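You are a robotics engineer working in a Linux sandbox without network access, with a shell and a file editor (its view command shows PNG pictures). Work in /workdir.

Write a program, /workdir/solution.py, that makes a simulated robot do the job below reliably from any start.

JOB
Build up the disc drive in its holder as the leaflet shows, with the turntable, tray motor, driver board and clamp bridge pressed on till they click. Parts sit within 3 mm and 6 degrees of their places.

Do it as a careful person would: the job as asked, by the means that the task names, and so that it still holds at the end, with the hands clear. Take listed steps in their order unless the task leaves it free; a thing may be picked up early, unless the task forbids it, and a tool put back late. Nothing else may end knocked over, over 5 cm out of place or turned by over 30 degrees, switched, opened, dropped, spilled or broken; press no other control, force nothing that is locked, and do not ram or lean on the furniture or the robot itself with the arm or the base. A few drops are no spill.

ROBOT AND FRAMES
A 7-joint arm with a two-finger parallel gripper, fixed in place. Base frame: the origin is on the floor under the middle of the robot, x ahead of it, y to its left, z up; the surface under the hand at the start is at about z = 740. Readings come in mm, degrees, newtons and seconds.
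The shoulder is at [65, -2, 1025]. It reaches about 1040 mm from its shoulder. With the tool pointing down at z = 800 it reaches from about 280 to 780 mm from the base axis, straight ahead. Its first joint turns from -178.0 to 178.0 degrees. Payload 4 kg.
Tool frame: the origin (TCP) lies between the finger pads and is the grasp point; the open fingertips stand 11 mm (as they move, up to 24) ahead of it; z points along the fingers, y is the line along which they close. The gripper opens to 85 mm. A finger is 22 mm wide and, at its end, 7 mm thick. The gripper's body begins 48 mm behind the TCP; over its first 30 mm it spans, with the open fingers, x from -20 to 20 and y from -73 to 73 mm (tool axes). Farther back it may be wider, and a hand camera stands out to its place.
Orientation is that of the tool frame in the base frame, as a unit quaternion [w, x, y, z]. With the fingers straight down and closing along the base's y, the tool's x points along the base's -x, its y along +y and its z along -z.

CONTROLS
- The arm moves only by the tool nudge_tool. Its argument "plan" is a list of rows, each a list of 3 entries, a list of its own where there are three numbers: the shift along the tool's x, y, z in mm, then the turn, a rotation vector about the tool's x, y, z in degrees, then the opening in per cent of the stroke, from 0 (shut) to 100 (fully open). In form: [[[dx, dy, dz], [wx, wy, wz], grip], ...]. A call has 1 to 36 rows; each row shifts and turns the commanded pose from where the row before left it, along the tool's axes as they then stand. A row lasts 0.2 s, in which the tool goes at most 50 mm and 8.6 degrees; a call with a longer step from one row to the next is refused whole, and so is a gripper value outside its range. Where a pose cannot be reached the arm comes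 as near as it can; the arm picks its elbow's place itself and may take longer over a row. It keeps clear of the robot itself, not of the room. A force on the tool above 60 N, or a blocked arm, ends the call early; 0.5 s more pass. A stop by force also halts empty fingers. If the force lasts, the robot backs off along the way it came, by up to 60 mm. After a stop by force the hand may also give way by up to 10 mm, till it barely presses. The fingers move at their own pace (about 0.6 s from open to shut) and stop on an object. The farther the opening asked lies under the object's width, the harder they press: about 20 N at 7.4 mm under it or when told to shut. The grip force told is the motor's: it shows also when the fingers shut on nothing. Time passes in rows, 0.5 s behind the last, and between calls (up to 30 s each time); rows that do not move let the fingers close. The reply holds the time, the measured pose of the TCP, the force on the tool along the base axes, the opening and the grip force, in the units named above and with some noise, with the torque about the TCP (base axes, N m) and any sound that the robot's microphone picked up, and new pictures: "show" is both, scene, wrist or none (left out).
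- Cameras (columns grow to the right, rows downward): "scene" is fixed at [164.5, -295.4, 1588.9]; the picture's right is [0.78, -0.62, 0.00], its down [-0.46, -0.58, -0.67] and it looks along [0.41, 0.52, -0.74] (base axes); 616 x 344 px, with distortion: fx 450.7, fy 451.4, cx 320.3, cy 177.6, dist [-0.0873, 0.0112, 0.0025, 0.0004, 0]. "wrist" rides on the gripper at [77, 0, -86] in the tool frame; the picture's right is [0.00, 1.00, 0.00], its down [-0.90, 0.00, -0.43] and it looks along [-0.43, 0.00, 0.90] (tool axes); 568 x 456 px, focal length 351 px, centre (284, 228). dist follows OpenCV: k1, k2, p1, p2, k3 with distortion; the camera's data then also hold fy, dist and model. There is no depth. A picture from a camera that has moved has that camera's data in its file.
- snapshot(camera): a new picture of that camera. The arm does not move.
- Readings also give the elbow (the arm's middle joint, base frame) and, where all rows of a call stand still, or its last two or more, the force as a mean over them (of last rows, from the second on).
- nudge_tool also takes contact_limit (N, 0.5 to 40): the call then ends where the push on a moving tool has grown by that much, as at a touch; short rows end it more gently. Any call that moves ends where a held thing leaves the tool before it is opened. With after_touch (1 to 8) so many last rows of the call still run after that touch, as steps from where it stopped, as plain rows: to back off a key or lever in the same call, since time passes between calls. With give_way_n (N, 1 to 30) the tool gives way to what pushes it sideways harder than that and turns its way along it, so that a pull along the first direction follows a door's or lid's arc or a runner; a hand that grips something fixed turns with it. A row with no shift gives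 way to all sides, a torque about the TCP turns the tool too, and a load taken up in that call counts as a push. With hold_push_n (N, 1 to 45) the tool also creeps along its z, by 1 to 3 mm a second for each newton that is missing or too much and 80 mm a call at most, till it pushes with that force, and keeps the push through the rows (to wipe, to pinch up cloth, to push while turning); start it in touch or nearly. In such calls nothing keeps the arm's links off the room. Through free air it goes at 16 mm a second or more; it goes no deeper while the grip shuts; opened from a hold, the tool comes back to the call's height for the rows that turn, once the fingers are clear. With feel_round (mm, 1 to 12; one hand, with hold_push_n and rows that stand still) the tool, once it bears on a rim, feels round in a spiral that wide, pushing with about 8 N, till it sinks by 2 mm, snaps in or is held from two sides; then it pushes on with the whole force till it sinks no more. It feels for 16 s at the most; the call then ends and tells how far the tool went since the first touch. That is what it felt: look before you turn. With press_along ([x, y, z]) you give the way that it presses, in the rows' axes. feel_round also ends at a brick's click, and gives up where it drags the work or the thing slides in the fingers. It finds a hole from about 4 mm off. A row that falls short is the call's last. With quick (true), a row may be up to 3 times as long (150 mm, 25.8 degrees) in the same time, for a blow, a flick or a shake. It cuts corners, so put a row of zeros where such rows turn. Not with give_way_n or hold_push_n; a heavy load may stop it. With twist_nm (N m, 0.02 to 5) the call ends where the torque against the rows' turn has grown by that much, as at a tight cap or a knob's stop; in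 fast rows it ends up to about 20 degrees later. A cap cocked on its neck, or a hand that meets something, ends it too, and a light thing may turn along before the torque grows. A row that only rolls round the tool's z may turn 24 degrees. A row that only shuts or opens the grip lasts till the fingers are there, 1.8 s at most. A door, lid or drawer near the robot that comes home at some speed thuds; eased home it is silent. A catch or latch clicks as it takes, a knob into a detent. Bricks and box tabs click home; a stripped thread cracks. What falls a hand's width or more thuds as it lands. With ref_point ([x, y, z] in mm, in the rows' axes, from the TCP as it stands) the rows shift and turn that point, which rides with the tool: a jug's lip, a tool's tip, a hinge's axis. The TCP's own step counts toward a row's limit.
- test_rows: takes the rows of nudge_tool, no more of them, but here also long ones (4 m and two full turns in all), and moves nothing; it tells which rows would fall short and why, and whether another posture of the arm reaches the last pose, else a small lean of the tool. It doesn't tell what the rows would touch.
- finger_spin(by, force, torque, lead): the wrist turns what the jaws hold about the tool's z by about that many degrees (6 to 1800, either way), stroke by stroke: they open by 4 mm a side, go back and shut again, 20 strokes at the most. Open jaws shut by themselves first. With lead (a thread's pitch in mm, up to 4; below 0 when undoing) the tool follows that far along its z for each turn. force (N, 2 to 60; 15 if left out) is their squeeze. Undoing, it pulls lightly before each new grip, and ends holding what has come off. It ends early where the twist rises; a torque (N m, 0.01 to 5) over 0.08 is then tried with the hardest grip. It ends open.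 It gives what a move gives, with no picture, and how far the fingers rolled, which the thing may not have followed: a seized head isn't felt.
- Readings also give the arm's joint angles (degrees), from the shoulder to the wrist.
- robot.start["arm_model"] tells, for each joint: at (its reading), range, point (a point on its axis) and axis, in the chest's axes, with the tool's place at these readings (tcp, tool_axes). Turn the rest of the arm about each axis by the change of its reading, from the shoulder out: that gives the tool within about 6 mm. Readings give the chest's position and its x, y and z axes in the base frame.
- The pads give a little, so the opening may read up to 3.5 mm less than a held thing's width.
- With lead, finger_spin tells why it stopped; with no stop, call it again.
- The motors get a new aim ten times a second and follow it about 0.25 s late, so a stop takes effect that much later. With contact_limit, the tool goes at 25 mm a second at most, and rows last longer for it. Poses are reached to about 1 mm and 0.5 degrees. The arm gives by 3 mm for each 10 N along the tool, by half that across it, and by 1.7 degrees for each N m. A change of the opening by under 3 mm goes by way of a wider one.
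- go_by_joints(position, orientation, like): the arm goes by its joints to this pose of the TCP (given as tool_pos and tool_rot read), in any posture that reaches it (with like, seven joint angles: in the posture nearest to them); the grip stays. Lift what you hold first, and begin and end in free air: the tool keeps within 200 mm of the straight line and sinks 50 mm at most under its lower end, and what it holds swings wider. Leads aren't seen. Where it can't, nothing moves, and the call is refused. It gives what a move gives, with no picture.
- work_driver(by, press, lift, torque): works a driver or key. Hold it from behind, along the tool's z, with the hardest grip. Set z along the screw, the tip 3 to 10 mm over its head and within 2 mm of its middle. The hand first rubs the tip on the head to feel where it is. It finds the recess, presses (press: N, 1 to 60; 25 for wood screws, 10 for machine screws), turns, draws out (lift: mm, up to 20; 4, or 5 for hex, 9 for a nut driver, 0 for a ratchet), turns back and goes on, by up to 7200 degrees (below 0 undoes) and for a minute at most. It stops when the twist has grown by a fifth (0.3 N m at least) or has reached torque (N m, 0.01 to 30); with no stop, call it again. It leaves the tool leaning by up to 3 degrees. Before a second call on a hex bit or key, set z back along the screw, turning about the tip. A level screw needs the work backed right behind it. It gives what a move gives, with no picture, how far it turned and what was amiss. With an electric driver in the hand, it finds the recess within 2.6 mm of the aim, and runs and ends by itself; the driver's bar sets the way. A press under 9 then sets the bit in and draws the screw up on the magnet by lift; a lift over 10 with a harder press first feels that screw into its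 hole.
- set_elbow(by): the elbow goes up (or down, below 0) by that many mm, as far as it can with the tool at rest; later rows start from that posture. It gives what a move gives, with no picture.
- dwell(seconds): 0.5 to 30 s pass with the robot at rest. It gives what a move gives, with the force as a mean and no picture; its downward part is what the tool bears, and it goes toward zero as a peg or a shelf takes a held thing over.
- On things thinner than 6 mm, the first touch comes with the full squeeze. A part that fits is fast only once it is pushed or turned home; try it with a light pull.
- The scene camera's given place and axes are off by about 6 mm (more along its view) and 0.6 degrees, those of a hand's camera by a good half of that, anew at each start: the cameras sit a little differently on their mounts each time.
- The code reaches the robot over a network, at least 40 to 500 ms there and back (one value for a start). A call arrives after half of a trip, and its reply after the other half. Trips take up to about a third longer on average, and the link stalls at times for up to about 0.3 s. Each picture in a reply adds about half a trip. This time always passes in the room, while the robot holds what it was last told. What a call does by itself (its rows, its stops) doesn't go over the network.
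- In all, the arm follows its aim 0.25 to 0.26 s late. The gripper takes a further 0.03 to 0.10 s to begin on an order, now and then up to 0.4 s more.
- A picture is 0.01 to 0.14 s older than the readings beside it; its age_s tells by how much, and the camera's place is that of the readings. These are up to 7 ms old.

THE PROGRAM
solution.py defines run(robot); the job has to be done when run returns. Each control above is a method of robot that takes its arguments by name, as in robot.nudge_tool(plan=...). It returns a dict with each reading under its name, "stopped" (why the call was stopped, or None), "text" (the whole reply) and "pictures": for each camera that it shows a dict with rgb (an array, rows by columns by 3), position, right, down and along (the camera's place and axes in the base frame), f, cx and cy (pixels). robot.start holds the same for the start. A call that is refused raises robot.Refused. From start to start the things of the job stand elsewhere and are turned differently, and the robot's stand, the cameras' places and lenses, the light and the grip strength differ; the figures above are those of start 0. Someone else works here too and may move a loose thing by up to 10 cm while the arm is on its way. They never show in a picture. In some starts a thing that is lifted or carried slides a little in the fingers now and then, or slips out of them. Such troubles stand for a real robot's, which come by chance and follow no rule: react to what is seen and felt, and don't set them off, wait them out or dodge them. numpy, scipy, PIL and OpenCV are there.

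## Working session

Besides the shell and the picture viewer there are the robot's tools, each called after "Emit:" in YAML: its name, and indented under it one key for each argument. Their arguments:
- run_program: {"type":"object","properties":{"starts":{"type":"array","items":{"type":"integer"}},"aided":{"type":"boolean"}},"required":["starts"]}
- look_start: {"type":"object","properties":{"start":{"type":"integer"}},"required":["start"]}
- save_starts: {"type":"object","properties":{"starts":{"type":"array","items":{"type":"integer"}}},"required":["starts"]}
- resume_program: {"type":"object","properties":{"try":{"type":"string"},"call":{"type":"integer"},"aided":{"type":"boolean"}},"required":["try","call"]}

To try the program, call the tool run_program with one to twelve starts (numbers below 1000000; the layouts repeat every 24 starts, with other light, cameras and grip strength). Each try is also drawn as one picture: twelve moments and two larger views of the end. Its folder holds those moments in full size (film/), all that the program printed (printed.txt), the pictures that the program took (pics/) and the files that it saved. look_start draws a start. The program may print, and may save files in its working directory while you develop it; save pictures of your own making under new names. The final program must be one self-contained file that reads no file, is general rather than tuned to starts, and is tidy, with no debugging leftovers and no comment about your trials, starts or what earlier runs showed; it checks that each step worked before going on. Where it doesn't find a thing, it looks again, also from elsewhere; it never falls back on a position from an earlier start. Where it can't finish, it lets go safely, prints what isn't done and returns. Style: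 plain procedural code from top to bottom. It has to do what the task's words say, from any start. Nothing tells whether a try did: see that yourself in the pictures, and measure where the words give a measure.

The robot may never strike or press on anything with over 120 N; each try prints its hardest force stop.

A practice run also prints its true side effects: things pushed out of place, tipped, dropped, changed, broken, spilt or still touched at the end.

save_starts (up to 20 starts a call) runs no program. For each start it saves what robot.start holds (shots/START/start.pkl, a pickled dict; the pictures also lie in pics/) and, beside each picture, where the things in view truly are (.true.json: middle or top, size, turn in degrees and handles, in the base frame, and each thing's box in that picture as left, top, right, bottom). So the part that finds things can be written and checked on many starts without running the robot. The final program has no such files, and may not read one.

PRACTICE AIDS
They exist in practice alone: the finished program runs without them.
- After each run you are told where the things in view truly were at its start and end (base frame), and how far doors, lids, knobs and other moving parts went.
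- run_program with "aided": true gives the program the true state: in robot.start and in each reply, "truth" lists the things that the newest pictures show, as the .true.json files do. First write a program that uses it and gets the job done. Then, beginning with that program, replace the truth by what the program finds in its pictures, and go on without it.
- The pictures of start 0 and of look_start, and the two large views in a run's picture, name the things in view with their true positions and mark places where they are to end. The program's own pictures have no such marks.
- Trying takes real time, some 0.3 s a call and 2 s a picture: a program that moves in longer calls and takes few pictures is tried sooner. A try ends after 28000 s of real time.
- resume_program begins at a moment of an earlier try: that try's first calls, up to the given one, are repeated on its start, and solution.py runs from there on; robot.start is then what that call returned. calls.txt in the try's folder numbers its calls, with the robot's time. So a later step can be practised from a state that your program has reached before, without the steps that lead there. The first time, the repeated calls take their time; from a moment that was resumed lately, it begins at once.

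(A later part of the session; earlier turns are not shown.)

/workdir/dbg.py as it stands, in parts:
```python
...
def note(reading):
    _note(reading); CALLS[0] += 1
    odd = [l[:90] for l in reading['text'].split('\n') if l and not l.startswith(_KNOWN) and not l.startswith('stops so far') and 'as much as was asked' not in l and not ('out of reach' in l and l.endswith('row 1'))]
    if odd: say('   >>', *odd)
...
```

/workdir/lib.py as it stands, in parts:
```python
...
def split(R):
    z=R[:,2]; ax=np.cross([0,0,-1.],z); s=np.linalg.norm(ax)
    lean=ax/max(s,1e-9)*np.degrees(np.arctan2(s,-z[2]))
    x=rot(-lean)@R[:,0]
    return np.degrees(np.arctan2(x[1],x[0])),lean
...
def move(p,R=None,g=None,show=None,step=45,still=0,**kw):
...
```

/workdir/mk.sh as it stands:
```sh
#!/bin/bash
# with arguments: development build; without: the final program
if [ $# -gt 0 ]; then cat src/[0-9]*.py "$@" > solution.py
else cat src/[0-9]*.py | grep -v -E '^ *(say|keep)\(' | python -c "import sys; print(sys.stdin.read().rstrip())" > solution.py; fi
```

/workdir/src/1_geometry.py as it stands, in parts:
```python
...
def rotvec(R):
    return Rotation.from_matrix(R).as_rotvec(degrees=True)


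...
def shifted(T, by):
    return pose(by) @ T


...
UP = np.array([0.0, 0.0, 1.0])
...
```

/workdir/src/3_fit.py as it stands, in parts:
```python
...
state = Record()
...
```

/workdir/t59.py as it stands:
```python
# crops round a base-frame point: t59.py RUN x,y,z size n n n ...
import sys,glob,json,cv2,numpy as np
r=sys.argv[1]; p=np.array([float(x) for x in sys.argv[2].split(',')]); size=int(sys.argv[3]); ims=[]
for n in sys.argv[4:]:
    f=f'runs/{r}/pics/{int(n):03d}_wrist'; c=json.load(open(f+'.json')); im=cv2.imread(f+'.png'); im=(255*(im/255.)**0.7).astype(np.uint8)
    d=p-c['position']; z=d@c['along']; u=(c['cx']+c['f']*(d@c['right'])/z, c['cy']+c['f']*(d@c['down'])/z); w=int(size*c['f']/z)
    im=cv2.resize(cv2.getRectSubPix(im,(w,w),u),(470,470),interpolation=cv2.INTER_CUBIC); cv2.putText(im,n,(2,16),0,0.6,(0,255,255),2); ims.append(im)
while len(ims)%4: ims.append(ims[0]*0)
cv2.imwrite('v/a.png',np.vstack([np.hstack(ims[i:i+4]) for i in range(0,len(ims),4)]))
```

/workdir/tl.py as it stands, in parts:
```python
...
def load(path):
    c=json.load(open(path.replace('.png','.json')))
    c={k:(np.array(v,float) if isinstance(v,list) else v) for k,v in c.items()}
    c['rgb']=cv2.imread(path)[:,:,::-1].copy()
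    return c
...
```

View /workdir/v/a.png

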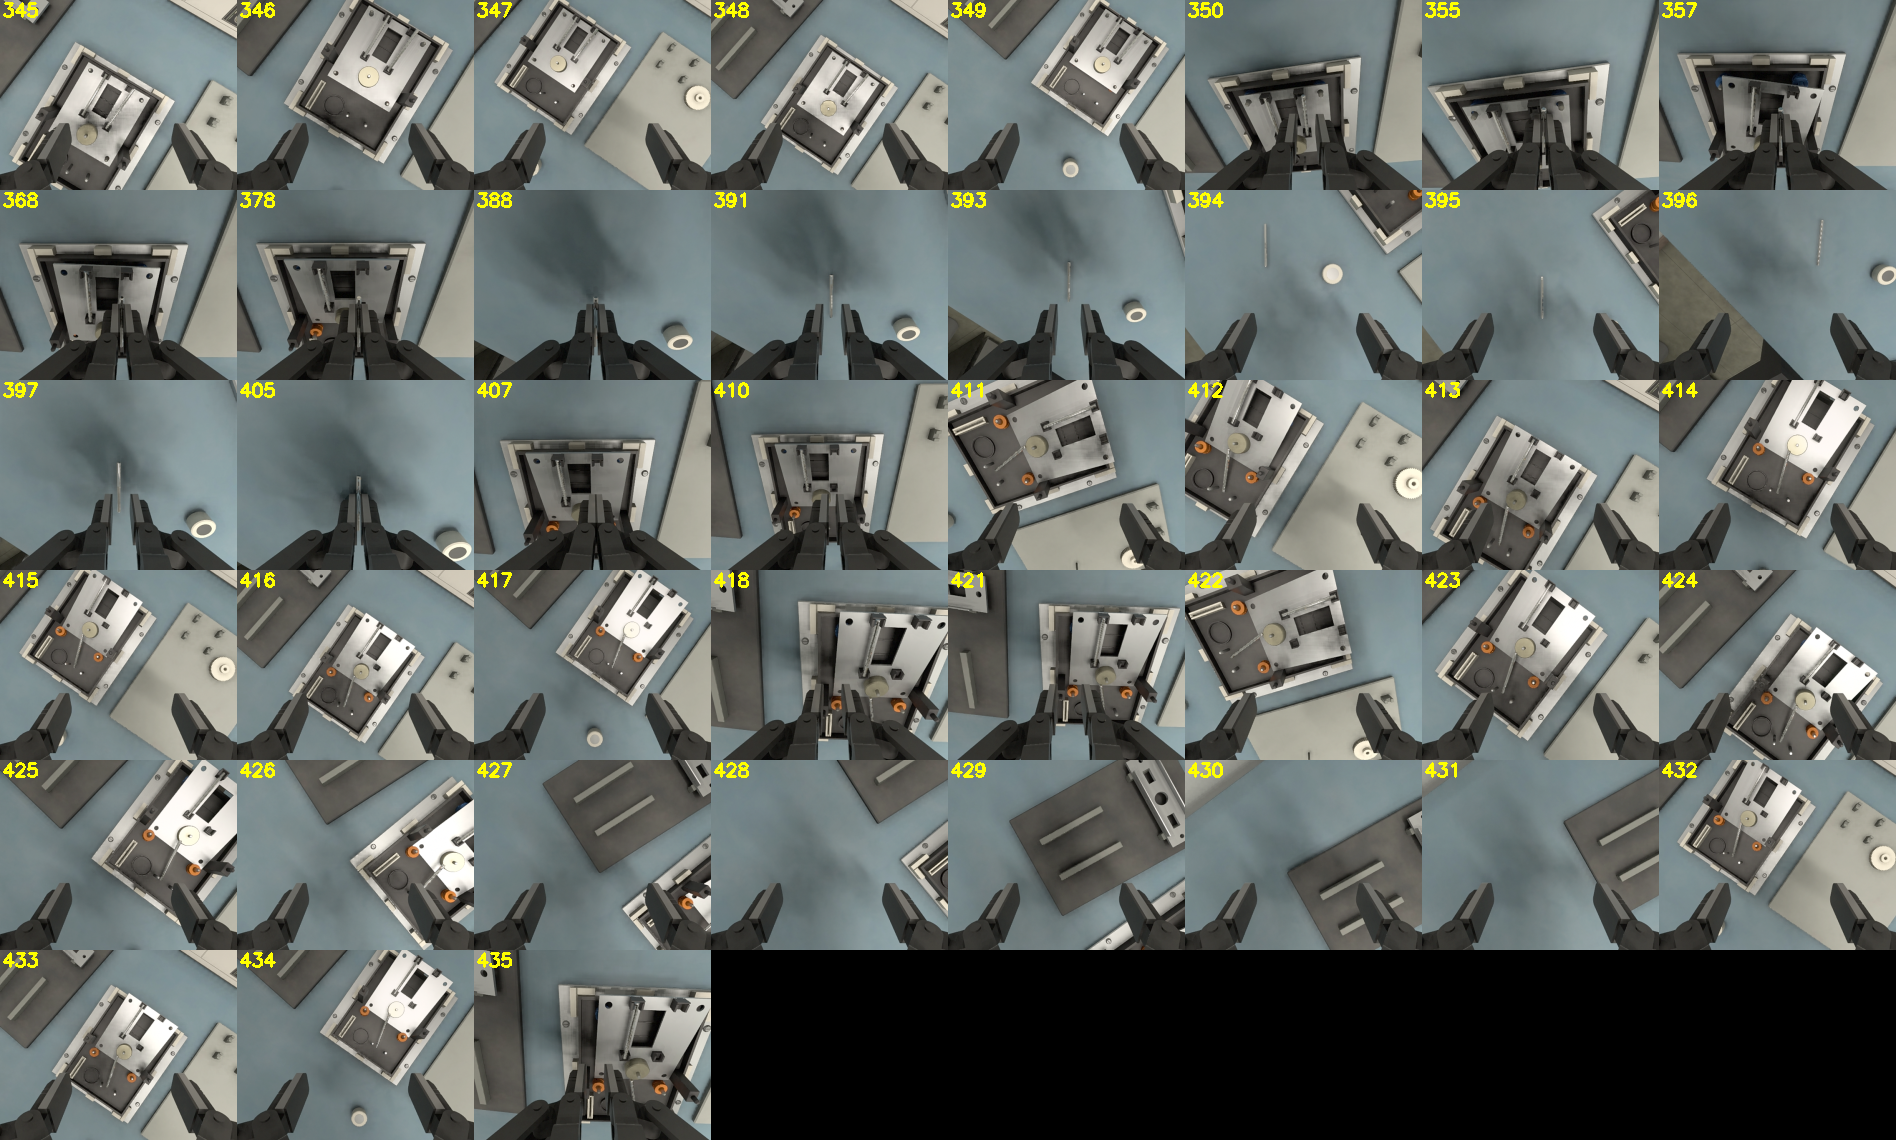

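```bash
cd /workdir && python t59.py 037_start20 610,349,765 130 350 355 357 368 378 407 411 414; python - <<'E'
import json
for n in (350,355,357,368,243,216): 
    c=json.load(open(f'/workdir/runs/037_start20/pics/{n}_wrist.json')); print(n,c['position'],c['right'],c['along'])
E
```

```text
350 [716.8, 315.8, 885.9] [-0.1551, -0.9879, -0.002] [-0.5472, 0.0877, -0.8324]
355 [712.0, 317.8, 861.1] [-0.144, -0.9895, 0.0003] [-0.543, 0.0788, -0.8361]
357 [704.8, 333.2, 884.4] [-0.002, -1.0, 0.0028] [-0.552, -0.0012, -0.8339]
368 [705.1, 333.5, 883.8] [0.0003, -1.0, -0.0026] [-0.5513, 0.002, -0.8342]
243 [682.1, 333.2, 904.9] [0.0144, -0.9999, -0.0006] [-0.3009, -0.0037, -0.9537]
216 [692.2, 366.3, 892.6] [-0.0054, -1.0, 0.0025] [-0.4283, 0.0001, -0.9036]
```

View /workdir/v/a.png

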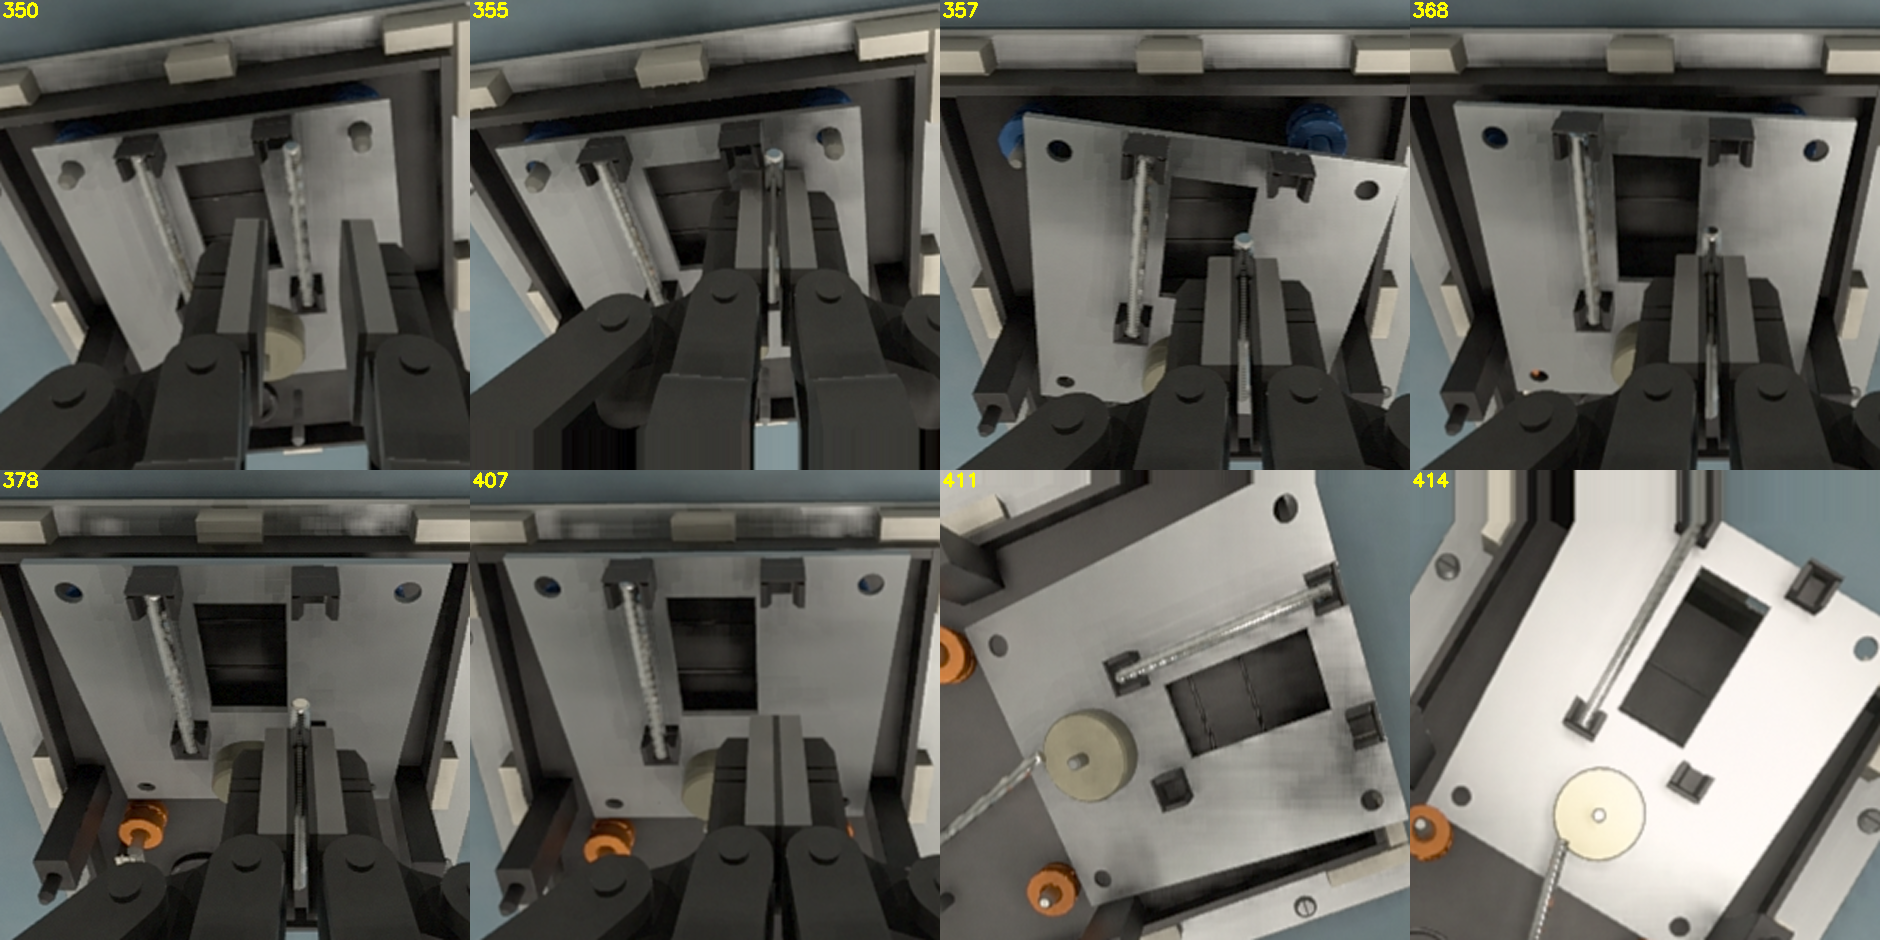

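```bash
cd /workdir && for f in x2 x3 x4 x5 x6 x7; do echo "=== $f"; cat $f.py; done; cat drops.txt; cat only.txt; ls runs | tail -30 | tr '\n' ' '; df -h . | tail -1; cat ed.py
```

```text
=== x2


# experiment: parts slip out as in a natural carry, most of them over the frame; truth helps if one is not found
_DROPS = {}
_PLAN = eval(open('/workdir/drops.txt').read())
_build_in = build_in
def build_in(step, grip):
    n = _DROPS[id(step)] = _DROPS.get(id(step), 0) + 1
    if n > _PLAN.get(step.kind.name, _PLAN['other']): return _build_in(step, grip)
    rng = np.random.default_rng(int(state.frame.T[1, 3] * 1000) + len(state.placed) + 100 * n)
    goal = shifted(grip.end @ inv(grip.in_hand), UP * (step.entry + 14))
    points = np.vstack([apply(grip.in_hand, grip.kind.model.points), hand_points(grip.width, grip.width)])
    h = CARRY_CLEARANCE + max(-(points @ T[2, :3]).min() for T in (state.tool, goal))
    a, b = at_travel_height(state.tool, h), at_travel_height(goal, h)
    way = poses_between(a, b, 10)
    inside = [(abs(apply(inv(state.frame.T), apply(T, grip.at))[:2]) < (62, 84)).all() for T in way]
    want = rng.uniform() < _PLAN['inside']
    T = way[rng.choice([k for k in range(len(way)) if inside[k] == want] or [0])]
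    ahead = unit((b[:3, 3] - a[:3, 3]) * [1, 1, 0])
    move(a, shifted(T, -ahead * 25), shift=20)
    move(shifted(state.tool, ahead * 60), gap=grip.width + 14, shift=20)
    say('NOTE dropped', 'IN' if want else 'OUT')
    raise Mishap('test drop')
def _truth_of(thing):
    same = [t for t in state.reading.get('truth') or [] if t['name'] == thing.name and all(norm(middle_of(p) - t['centre']) > 4 for p in state.placed if p.kind is thing)]
    return same
_view_frame = view_frame
def view_frame():
    v = _view_frame()
    for e in LOG[-len(v):]: e['tag'] = 'frame'; e['placed'] = len(state.placed); e['mishaps'] = state.mishaps
    return v
_lif = look_in_frame
def look_in_frame(thing):
    p = _lif(thing); say('NOTE change', *((p.score, middle_of(p)) if p else ()))
    return p
_recover = recover
def recover(part, grip):
    p = _recover(part, grip)
    if state.mishaps == 1 and state.frame_views and norm(p[:2] - state.frame.T[:2, 3]) < 130: view_frame()
    return p
_install2 = install
def install(step):
    try: _install2(step)
    except Trouble as t:
        say('TROUBLE', t); give_up_hold()
        if step.kind in (DECK, ROD) or 'damper' in step.kind.name: raise
=== x3


# experiment: ways to grip a rod on the board
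def run(robot):
    try:
        begin(robot); state.mishaps = 0; state.failed_grips = []
        rods = [t for t in robot.start['truth'] + state.reading['truth'] if t['name'] == 'guide rod' and t['centre'][2] > 748]
        hint = np.array(rods[0]['centre'], float) if rods else None
        if hint is None:
            hint = max((middle_of(p) for p in loose_parts(ROD, state.survey, TABLE_LOW, TABLE_HIGH, LEVELS, 4)[:2]), key=lambda p: p[2])
        home = None
        for k in range(28):
            how = ['now', 'hard', 'light', 'pitch', 'narrow', 'push', 'half'][k % 7]
            v = view_from(camera_over(hint, 200, (0, 0)))
            t = min((t for t in state.reading['truth'] if t['name'] == 'guide rod'), key=lambda t: norm(hint - t['centre']))
            c = np.array(t['centre'], float); yaw = t.get('turn', t.get('turned', t.get('yaw')))
            if k == 0: say(t)
            P = levelled(ROD, pose(c, rot(z=yaw + 90) @ ROD.lying) @ pose(-ROD.model.middle))
            P = max((fit_loose(ROD, turned(ROD, P, rot(z=a)), [v], True) for a in (0, 90)), key=lambda p: p.score).T
            hint = apply(P, ROD.model.middle); psi = heading(P[:3, 2]); psi = psi if abs(wrap(psi - heading(hint))) < 90 else psi + 180
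            home = hint if home is None else home
            pitch = 10 * (how == 'pitch'); R = tool_turn(psi, pitch)
            T = pose(hint - R @ [-4 * (pitch > 0), 0, fingertip(4) - 1.3 + 1.2 * (pitch > 0)], R)
            travel(shifted(T, UP * 16), gap=9 if how == 'narrow' else 16, rest=2); settle(shifted(T, UP * 16))
            touched = not move(shifted(T, -UP * 4), shift=4, contact_limit=3)
            press({'hard': 10, 'light': 1}.get(how, 4), 1.6)
            z0, f0 = state.tool[2, 3] - T[2, 3], state.reading['force'][2]
            off = (hint - apply(state.tool, UP * 23)) @ state.tool[:3, 1]
            if how == 'push': move(gap=0, rest=5, hold_push_n=4)
            elif how == 'half': move(gap=7, rest=2); move(gap=0, rest=4)
            else: move(gap=0, rest=4)
            g1, f1, z1 = state.reading['finger_gap'], state.reading['force'][2], state.tool[2, 3] - T[2, 3]
            move(shifted(state.tool, UP * 12), shift=6); g2 = state.reading['finger_gap']
            say('TRY', how, hint, 'off', off, 'touch', touched, 'z', z0, z1, 'F', f0, f1, 'gap', g1, g2)
            if g2 > 2:
                move(shifted(state.tool, np.r_[(home - hint)[:2], -16]), shift=4, contact_limit=2)
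            let_go(5)
    except Exception:
        traceback.print_exc(file=OUT)
    OUT.flush()
=== x4


def run(robot):
    state.robot, state.gap, state.table_z = robot, STROKE, 740.0
    state.sounds, state.placed, state.offsets, state.leaflet = [], [], [], []
    note(robot.start); state.ground = bare_ground(); state.mount = np.eye(4)
    move_by_joints(survey_poses(0)[0])
    for p, like in (([276, 367, 900], [26, 39, -51, 111, -136, -46, 132]), ([341, 278, 900], [-5, 74, -101, 126, -95, -84, 110]), ([600, 100, 900], [10, 50, 0, 80, -170, -50, 150])):
        T = pose(p, tool_turn(heading(p), 25)); x, y, z, w = Rotation.from_matrix(T[:3, :3]).as_quat()
        move(at_travel_height(state.tool, 260))
        try: note(robot.go_by_joints(position=[p[0], p[1], 1000], orientation=[w, x, y, z], like=like))
        except robot.Refused as e: print('refused', e)
        move(T)
        print(state.reading['joint angles']); straighten_arm(); print('->', state.reading['joint angles'], state.reading['tool_pos'])
=== x5


_stance = stance_cost
WANT = [0]
def stance_cost(T, obstacles, width, spare, limit):
    lean = np.degrees(np.arccos(np.clip(-T[2, 2], -1, 1)))
    return _stance(T, obstacles, width, spare, limit) if abs(lean - WANT[0]) < 5 else np.inf
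def install(step):
    hint, state.failed_grips, state.doubted, state.mishaps, state.frame_views = None, [], [], 0, []
    ROD.holds = ROD.holds[-1:]
    for WANT[0] in (20, 30, 40, 20, 30, 10, 20, 30):
        part = grip = None
        try:
            straighten_arm(); part = locate(ROD, hint)
            grip = plan_grip(ROD, part.T, widened(unknown_heights(part, part.views)))
            if grip is None: print('none', WANT[0]); hint = middle_of(part); continue
            pick(part, grip); set_down(grip); hint = state.free_spot; print('ok', WANT[0], grip.spare)
        except Mishap as m:
            print('MISHAP', WANT[0], m); hint = recover(part, grip); state.failed_grips = []
    raise Trouble('end of test')
=== x6


_install2 = install
def install(step):
    _install2(step)
    raise Trouble('end of test')
=== x7


_install2 = install
def install(step):
    n = len(state.placed)
    state.failed_grips, state.doubted, state.mishaps, state.frame_views = [], [], 0, []
    if n == 0 and state.frame.T[1, 3] < 200:
        for thing in (BLUE_DAMPER, BLUE_DAMPER, ROD, SLED, LARGE_GEAR, TURNTABLE, TRAY_MOTOR, DOUBLE_GEAR):
            straighten_arm(); part = locate(thing, None); plan = plan_drag(part); drag(plan)
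            after = look_closely(thing, middle_of(part) + plan.way * 0.7)
            print(thing.name, '%.0f' % tilt_of(thing, part.T), plan.way.round(), after and ((middle_of(after) - middle_of(part)).round(), round(tilt_of(thing, after.T))))
            if after: forget(after)
        raise Trouble('end of test')
    if n < 4:
        straighten_arm(); part = locate(step.kind, None); grip = choose_grip(step.kind, part, seat_of(step))
        if grip.to_seat:
            pick(part, grip)
            spot = [(-50, 73, 14), (47, 72, 22), (-41, -12, 22), (41, -12, 22)][n]
            grip.end = shifted(grip.end, apply(state.frame.T, spot) - apply(grip.end, step.kind.model.middle) + UP * 5.45)
            carry(grip, 14); move(grip.end @ inv(grip.in_hand), shift=3, contact_limit=3); let_go()
        _locate0 = locate
        globals()['locate'] = lambda thing, hint: (globals().update(locate=_locate0), _locate0(thing, seat_of(step)[:3, 3]))[1]
        return _install2(step)
    raise Trouble('end of test')
{'other':1,'inside':0.7}
034_start111 034_start120 034_start122 034_start123 034_start124 034_start97 035_start125 035_start126 035_start127 035_start129 035_start130 035_start131 035_start132 035_start133 036_start134 036_start135 036_start136 036_start137 036_start138 036_start139 036_start153 036_start157 037_start144 037_start145 037_start146 037_start147 037_start20 037_start21 037_start22 037_start23 /dev/vda        252G   14G   68G  17% /
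def edit(p,*pairs):
    p='/workdir/'+p; s=open(p).read()
    for a,b in zip(pairs[::2],pairs[1::2]):
        assert a in s,(p,a[:60])
        s=s.replace(a,b)
    open(p,'w').write(s)
def redef(p,name,text):
    """replaces the top-level def `name` (with decorators kept) by text"""
    import re
    p='/workdir/'+p; s=open(p).read()
    i=s.index('def '+name+'('); m=re.search(r'\n\n\n(?=\S)|\n*\Z',s[i:])
    open(p,'w').write(s[:i]+text.strip('\n')+s[i+m.start():] if text.strip() else s[:i]+s[i+m.end():])
```

```bash
cd /workdir && awk '{k+=($4!="nudge_tool"); n=$1+k; if ((n>=240&&n<=248)||(n>=349&&n<=358)) print $0, "pic",n}' runs/037_start20/calls.txt; python - <<'E'
import cv2,numpy as np
ims=[cv2.resize((255*(cv2.imread(f'/workdir/runs/037_start20/pics/{n}_wrist.png')/255.)**0.6).astype(np.uint8)[220:456,190:380],None,fx=3.3,fy=3.3,interpolation=cv2.INTER_CUBIC) for n in (350,355,357)]
cv2.imwrite('/workdir/v/a.png',np.hstack(ims))
E
```

```text
228 598.1 s set_elbow pic 241
229 600.3 s nudge_tool pic 242
230 601.7 s set_elbow pic 244
231 603.8 s nudge_tool pic 245
232 605.8 s set_elbow pic 247
233 607.7 s nudge_tool pic 248
329 892.6 s nudge_tool pic 349
330 893.9 s nudge_tool pic 350
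331 895.7 s nudge_tool pic 351
332 898.6 s nudge_tool pic 352
333 901.6 s nudge_tool pic 353
334 903.1 s nudge_tool pic 354
335 904.6 s nudge_tool pic 355
336 909.9 s nudge_tool pic 356
337 912.6 s nudge_tool pic 357
338 914.5 s nudge_tool pic 358
```

View /workdir/v/a.png

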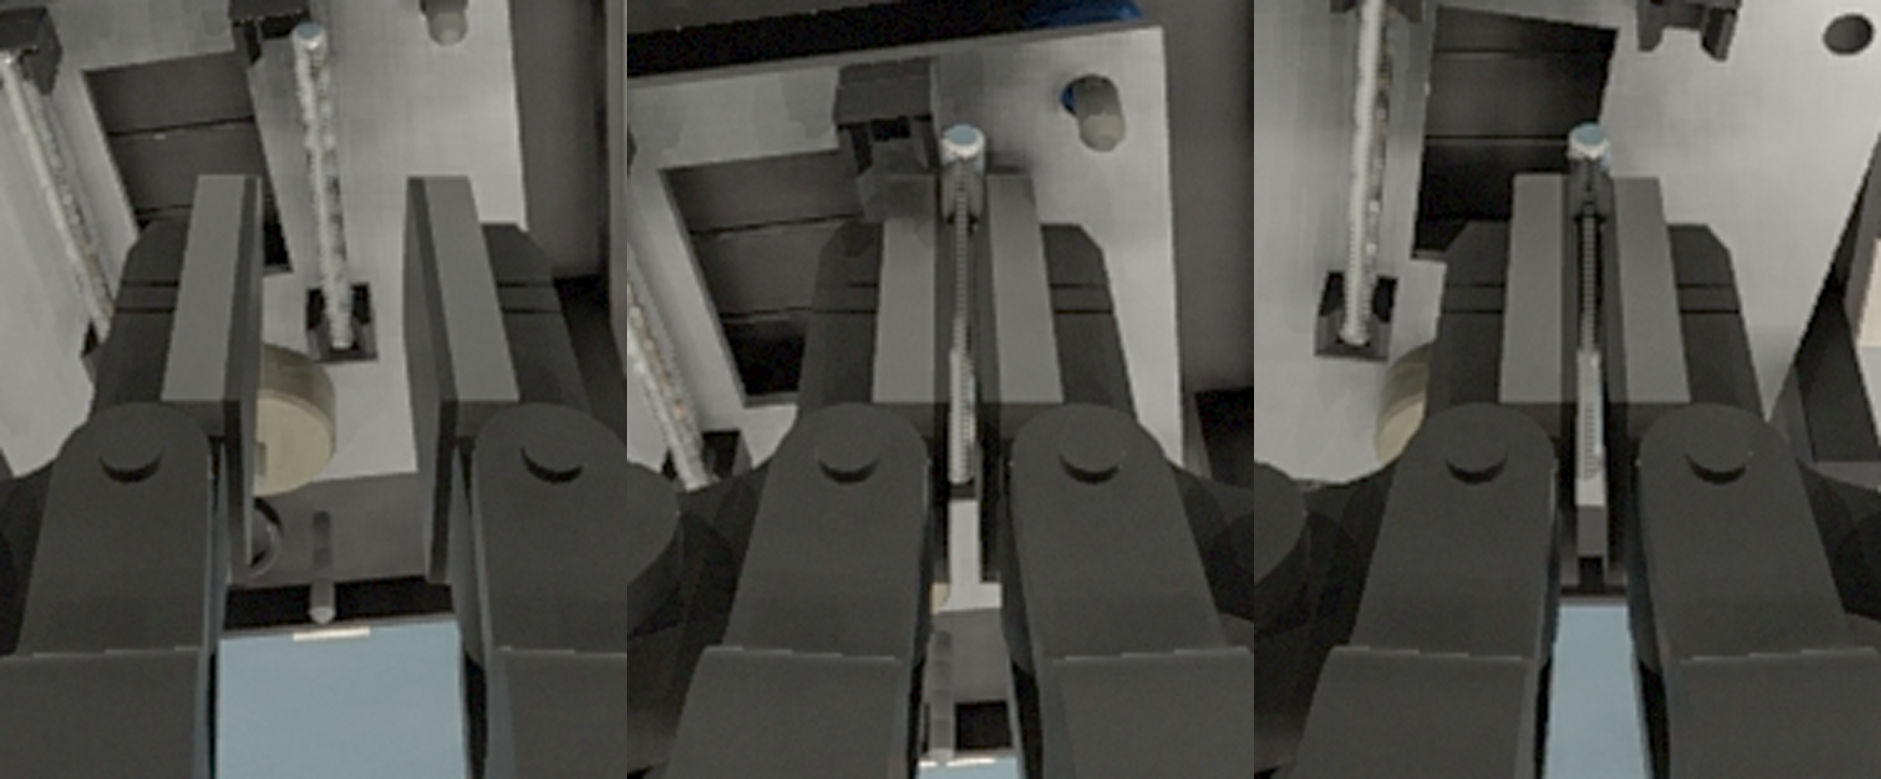

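```bash
cd /workdir && awk 'NR>=205 && NR<=320 {printf "%s:%.1f%s ", $1,$2-p,($4=="nudge_tool"?"":"E")} {p=$2}' runs/037_start20/calls.txt; ls runs/037_start20/pics | grep png | cut -d_ -f1 | awk '$1>=240 && $1<=370' | tr '\n' ' '; ls runs/036_start134/pics | tail -2; tail -1 runs/036_start134/calls.txt
```

```text
205:3.7 206:2.9 207:2.1 208:2.1 209:5.6 210:1.9 211:1.9 212:9.4 213:2.1 214:2.0 215:3.7 216:2.7 217:2.3 218:2.1 219:5.2 220:2.0 221:1.9 222:8.4 223:1.5E 224:1.4 225:4.1E 226:2.4 227:2.3 228:1.4E 229:2.2 230:1.4E 231:2.1 232:2.0E 233:1.9 234:2.2 235:2.1 236:2.3 237:2.2 238:2.1 239:2.1 240:2.2 241:2.1 242:2.1 243:2.2 244:2.1 245:2.1 246:2.1 247:2.2 248:14.2 249:2.1 250:2.2 251:8.1 252:2.0 253:1.9 254:3.7 255:3.0 256:2.1 257:2.1 258:5.8 259:2.1 260:2.1 261:6.4 262:1.9 263:1.9 264:8.8 265:1.4E 266:1.5 267:3.7E 268:2.4 269:2.3 270:1.5E 271:2.1 272:1.4E 273:2.2 274:2.1E 275:1.9 276:2.1 277:2.2 278:2.1 279:2.1 280:2.1 281:2.1 282:2.1 283:2.2 284:2.1 285:2.1 286:2.1 287:2.1 288:2.3 289:2.1 290:15.2 291:2.1 292:2.0 293:3.7 294:2.8 295:2.1 296:2.1 297:5.6 298:1.9 299:2.0 300:9.9 301:1.3 302:1.4 303:2.2 304:1.9 305:2.5 306:2.2 307:1.9 308:1.9 309:1.3 310:1.3 311:1.4 312:1.8 313:3.0 314:17.1 315:2.9 316:1.5 317:2.0 318:1.8 319:1.3 320:1.3 240 243 246 247 248 249 250 251 252 254 255 257 258 259 260 261 262 264 265 266 270 271 273 275 278 279 280 281 282 283 284 285 286 287 288 289 290 291 293 294 295 296 297 299 300 302 303 304 305 306 307 308 309 310 311 316 317 319 321 323 324 325 326 327 328 329 330 332 333 334 335 336 337 338 339 341 342 343 345 346 347 348 349 350 355 357 368 361 904.5 s nudge_toolls: cannot access 'runs/036_start134/pics': No such file or directory
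```

```bash
cd /workdir && cat > x8.py <<'E'


def run(robot):
    state.robot, state.gap, state.table_z = robot, 16, 740.0
    state.sounds, state.placed, state.offsets, state.leaflet = [], [], [], []
    note(robot.start); T0 = state.tool.copy()
    def tell(tag):
        r = state.reading
        print(tag, (state.tool - T0)[:3, 3], rotvec(state.tool[:3, :3] @ T0[:3, :3].T), r['finger_gap'], r['force'], r['moment'], [l for l in r['text'].split('\n') if 'mean' in l],
              [(t['centre'], t.get('tilt')) for t in r.get('truth') or [] if t['name'] == 'motor deck'])
    move(rest=3); tell('open')
    move(gap=0, rest=4, picture=True, **OPT); tell('shut')
    for k in range(4):
        move(shifted(state.tool, UP * 3), shift=6, rest=3, picture=True, **OPT); tell('up')
OPT = {}
E
sh mk.sh dbg.py x8.py
```

```text
(no output)
```

Emit:
resume_program:
  try: "037_start20"
  call: 303
  aided: true

```text
start 20: the program ran to its end; ended at 827 s after 6 calls; force stops 0; side effects: dd rod1 is still touched; picture: runs/038_start20/film.png
truly, at the start (base frame, mm): orange damper middle [412.0, 350.0, 745.0], turned -63.0 degrees; orange damper middle [430.0, 67.0, 745.0], turned 138.0 degrees; blue damper middle [460.0, 286.0, 745.0], turned 6.0 degrees; blue damper middle [726.0, 190.0, 747.0], turned 89.0 degrees; motor deck middle [540.0, 588.0, 767.0], turned 66.0 degrees; guide rod middle [518.0, 95.0, 750.0], turned 11.0 degrees; guide rod middle [745.0, 123.0, 742.0], turned -55.0 degrees; laser sled middle [351.0, 105.0, 748.0], turned -22.0 degrees; large gear middle [652.0, 129.0, 754.0], turned -117.0 degrees; double gear middle [554.0, 5.0, 749.0], turned -16.0 degrees; disc clamper middle [398.0, 293.0, 749.0], turned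 172.0 degrees; turntable middle [624.0, 3.0, 746.0], turned 39.0 degrees; tray motor middle [667.0, 56.0, 757.0], turned -16.0 degrees; driver board middle [680.0, 88.0, 762.0], turned -90.0 degrees; clamp bridge middle [677.0, 543.0, 762.0], turned -97.0 degrees; drive frame middle [570.0, 350.0, 770.0], turned -90.0 degrees
truly, at the end (base frame, mm): blue damper middle [638.0, 389.0, 753.0], turned 6.0 degrees; blue damper middle [638.0, 313.0, 753.0], turned 151.0 degrees; motor deck middle [595.0, 351.0, 768.0], turned -90.0 degrees; guide rod middle [615.0, 367.0, 767.0], turned 90.0 degrees; guide rod middle [616.0, 332.0, 781.0], turned -162.0 degrees; laser sled middle [351.0, 105.0, 748.0], turned -22.0 degrees; large gear middle [652.0, 129.0, 754.0], turned -117.0 degrees; double gear middle [554.0, 5.0, 749.0], turned -16.0 degrees; disc clamper middle [398.0, 293.0, 749.0], turned 172.0 degrees; turntable middle [624.0, 3.0, 746.0], turned 39.0 degrees; tray motor middle [667.0, 56.0, 757.0], turned -16.0 degrees; driver board middle [680.0, 88.0, 762.0], turned -90.0 degrees; clamp bridge middle [677.0, 543.0, 762.0], turned -97.0 degrees; drive frame middle [570.0, 351.0, 770.0], turned -90.0 degrees; parts board middle [595.0, 145.0, 751.0], turned -90.0 degrees; parts board middle [613.0, 551.0, 749.0], turned -97.0 degrees
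open [0.1 0.  0. ] [0. 0. 0.] 16.3 [-0.5, 0.3, 0.6] [0.0, -0.01, 0.02] ['mean force: [-0.16, -0.21, 0.57]'] [([595.0, 350.0, 768.0], 0)]
shut [ 0.  -1.7  0.1] [-0.2   0.13  0.24] 3.5 [-0.8, -2.2, 0.2] [-0.06, 0.11, 0.13] ['mean force: [-0.65, -1.89, 0.56]'] [([595.0, 351.0, 768.0], 0)]
up [-0.1 -1.2  2. ] [-0.22 -0.1   0.24] 3.5 [-0.3, -1.9, -1.7] [-0.05, -0.03, 0.14] ['mean force: [-0.19, -2.45, -0.95]'] [([595.0, 352.0, 770.0], 1)]
up [-0.1 -0.9  4.3] [-0.22 -0.1   0.24] 3.5 [-0.5, -2.0, -1.6] [-0.05, -0.03, 0.11] ['mean force: [0.47, -2.73, -1.06]'] [([595.0, 352.0, 772.0], 3)]
up [ 0.5 -0.7  8.4] [-0.1   0.01  0.24] 3.5 [-1.0, -3.0, -0.4] [-0.06, -0.02, 0.12] ['mean force: [-0.57, -2.52, -0.17]'] [([595.0, 353.0, 774.0], 7)]
up [ 0.2  0.2 12.1] [0. 0. 0.] 3.5 [0.3, -0.4, 0.3] [0.02, 0.01, 0.01] ['mean force: [-0.41, -0.06, -0.15]'] [([595.0, 351.0, 768.0], 0)]
```

```bash
cd /workdir && sed -i 's/^OPT = .*/OPT = dict(give_way_n=1)/' x8.py && sh mk.sh dbg.py x8.py
```

```text
(no output)
```

Emit:
resume_program:
  try: "037_start20"
  call: 303
  aided: true

```text
start 20: the program ran to its end; ended at 827 s after 6 calls; force stops 0; side effects: dd rod1 is still touched; picture: runs/039_start20/film.png
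truly, at the start (base frame, mm): orange damper middle [412.0, 350.0, 745.0], turned -63.0 degrees; orange damper middle [430.0, 67.0, 745.0], turned 138.0 degrees; blue damper middle [460.0, 286.0, 745.0], turned 6.0 degrees; blue damper middle [726.0, 190.0, 747.0], turned 89.0 degrees; motor deck middle [540.0, 588.0, 767.0], turned 66.0 degrees; guide rod middle [518.0, 95.0, 750.0], turned 11.0 degrees; guide rod middle [745.0, 123.0, 742.0], turned -55.0 degrees; laser sled middle [351.0, 105.0, 748.0], turned -22.0 degrees; large gear middle [652.0, 129.0, 754.0], turned -117.0 degrees; double gear middle [554.0, 5.0, 749.0], turned -16.0 degrees; disc clamper middle [398.0, 293.0, 749.0], turned 172.0 degrees; turntable middle [624.0, 3.0, 746.0], turned 39.0 degrees; tray motor middle [667.0, 56.0, 757.0], turned -16.0 degrees; driver board middle [680.0, 88.0, 762.0], turned -90.0 degrees; clamp bridge middle [677.0, 543.0, 762.0], turned -97.0 degrees; drive frame middle [570.0, 350.0, 770.0], turned -90.0 degrees
truly, at the end (base frame, mm): blue damper middle [638.0, 389.0, 753.0], turned 6.0 degrees; blue damper middle [638.0, 313.0, 753.0], turned 151.0 degrees; motor deck middle [595.0, 350.0, 768.0], turned -90.0 degrees; guide rod middle [615.0, 367.0, 767.0], turned 90.0 degrees; guide rod middle [615.0, 331.0, 782.0], turned -162.0 degrees; laser sled middle [351.0, 105.0, 748.0], turned -22.0 degrees; large gear middle [652.0, 129.0, 754.0], turned -117.0 degrees; double gear middle [554.0, 5.0, 749.0], turned -16.0 degrees; disc clamper middle [398.0, 293.0, 749.0], turned 172.0 degrees; turntable middle [624.0, 3.0, 746.0], turned 39.0 degrees; tray motor middle [667.0, 56.0, 757.0], turned -16.0 degrees; driver board middle [680.0, 88.0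, 762.0], turned -90.0 degrees; clamp bridge middle [677.0, 543.0, 762.0], turned -97.0 degrees; drive frame middle [570.0, 351.0, 770.0], turned -90.0 degrees; parts board middle [595.0, 145.0, 751.0], turned -90.0 degrees; parts board middle [613.0, 551.0, 749.0], turned -97.0 degrees
open [0.1 0.  0. ] [0. 0. 0.] 16.3 [-0.5, 0.3, 0.6] [0.0, -0.01, 0.02] ['mean force: [-0.16, -0.21, 0.57]'] [([595.0, 350.0, 768.0], 0)]
shut [-0.2 -1.6  0.1] [-0.17  0.36  0.47] 3.5 [-0.1, -0.6, -0.4] [-0.03, 0.05, 0.07] ['mean force: [0.18, -1.85, 0.23]'] [([595.0, 351.0, 769.0], 0)]
up [-0.3 -1.5  2.7] [-0.18  0.36  0.36] 3.5 [0.8, 0.3, -0.5] [-0.03, 0.01, 0.04] ['mean force: [-0.25, 0.09, -0.93]'] [([595.0, 352.0, 770.0], 2)]
up [-0.3 -1.5  5.9] [-0.18  0.36  0.36] 3.5 [-0.5, -0.3, -1.3] [0.03, -0.03, 0.0] ['mean force: [-0.36, 0.31, -0.95]'] [([595.0, 351.0, 772.0], 5)]
up [ 0.  -1.5  9. ] [-0.18  0.36  0.36] 3.5 [-0.1, -0.4, -0.9] [0.01, -0.02, 0.0] ['mean force: [-0.17, -0.2, -0.17]'] [([595.0, 350.0, 768.0], 0)]
up [-0.3 -1.5 11.9] [-0.18  0.36  0.36] 3.5 [-1.1, 0.7, 0.8] [0.01, -0.02, 0.02] ['mean force: [-0.02, 0.24, 0.3]'] [([595.0, 350.0, 768.0], 0)]
```

```bash
cd /workdir && cat > t60.py <<'E'
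import glob,re,collections,os
num=lambda s:[float(x) for x in re.findall(r'-?\d+\.?\d*',s)]
n=0; C=collections.Counter()
for f in sorted(glob.glob('runs/0[23]*/say.txt')):
    t=open(f).read()
    if 'test drop' in t or 'dropped' in t or ' frame [' not in t or 'checkpoint 5' not in t: continue
    n+=1; fr=num(re.search(r' frame (\[.*?\])',t)[1]); L=t.split('\n')
    for i,l in enumerate(L):
        if 'left the tool' in l and '>>' in l:
            prev=[x for x in L[:i] if ' cost ' in x][-1]; nxt=[x for x in L[i:] if ' cost ' in x or 'checkpoint' in x or 'TROUBLE' in x][:1]
            name=re.match(r'\S+ (\D+) ',prev)[1]
            where='?'
            if nxt and ' cost ' in nxt[0]:
                p=num(re.search(r'\[.*?\]',nxt[0])[0]); d=(p[0]-fr[0],p[1]-fr[1],p[2]-748)
                where='IN %.0f %.0f %.0f'%d if abs(d[0])<92 and abs(d[1])<80 else 'out'
            else: where=nxt[0][:50] if nxt else 'end'
            C[name,where[:2]]+=1
            if where!='out': print(f[5:-8],name,'|',L[i-1].split(' ',1)[1][:14],'|',re.search(r'row \d+',l)[0] if 'row' in l else '',where)
print(n,sum(C.values()),sorted(C.items()))
E
python t60.py
```

```text
029_start73 guide rod | in hand 3.70 0 | row 22 IN 48 7 15
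029_start87 guide rod | in hand 4.10 0 | row 18 IN 42 -26 15
031_start114 guide rod | in hand 4.20 0 | row 14 IN 38 -41 15
032_start112 guide rod | MISHAP the gui | row 3 197:545/196 ---- checkpoint 7 316628 229428
035_start129 guide rod | in hand 3.60 0 | row 4 246:794/362 TROUBLE no guide rod was found
036_start153 guide rod | in hand 3.80 0 | row 20 221:602/172 ---- checkpoint 7 326484 229980
56 24 [(('blue damper', 'ou'), 1), (('clamp bridge', 'ou'), 1), (('double gear', 'ou'), 1), (('guide rod', '19'), 1), (('guide rod', '22'), 1), (('guide rod', '24'), 1), (('guide rod', 'IN'), 3), (('guide rod', 'ou'), 8), (('large gear', 'ou'), 2), (('motor deck', 'ou'), 2), (('orange damper', 'ou'), 1), (('tray motor', 'ou'), 1), (('turntable', 'ou'), 1)]
```

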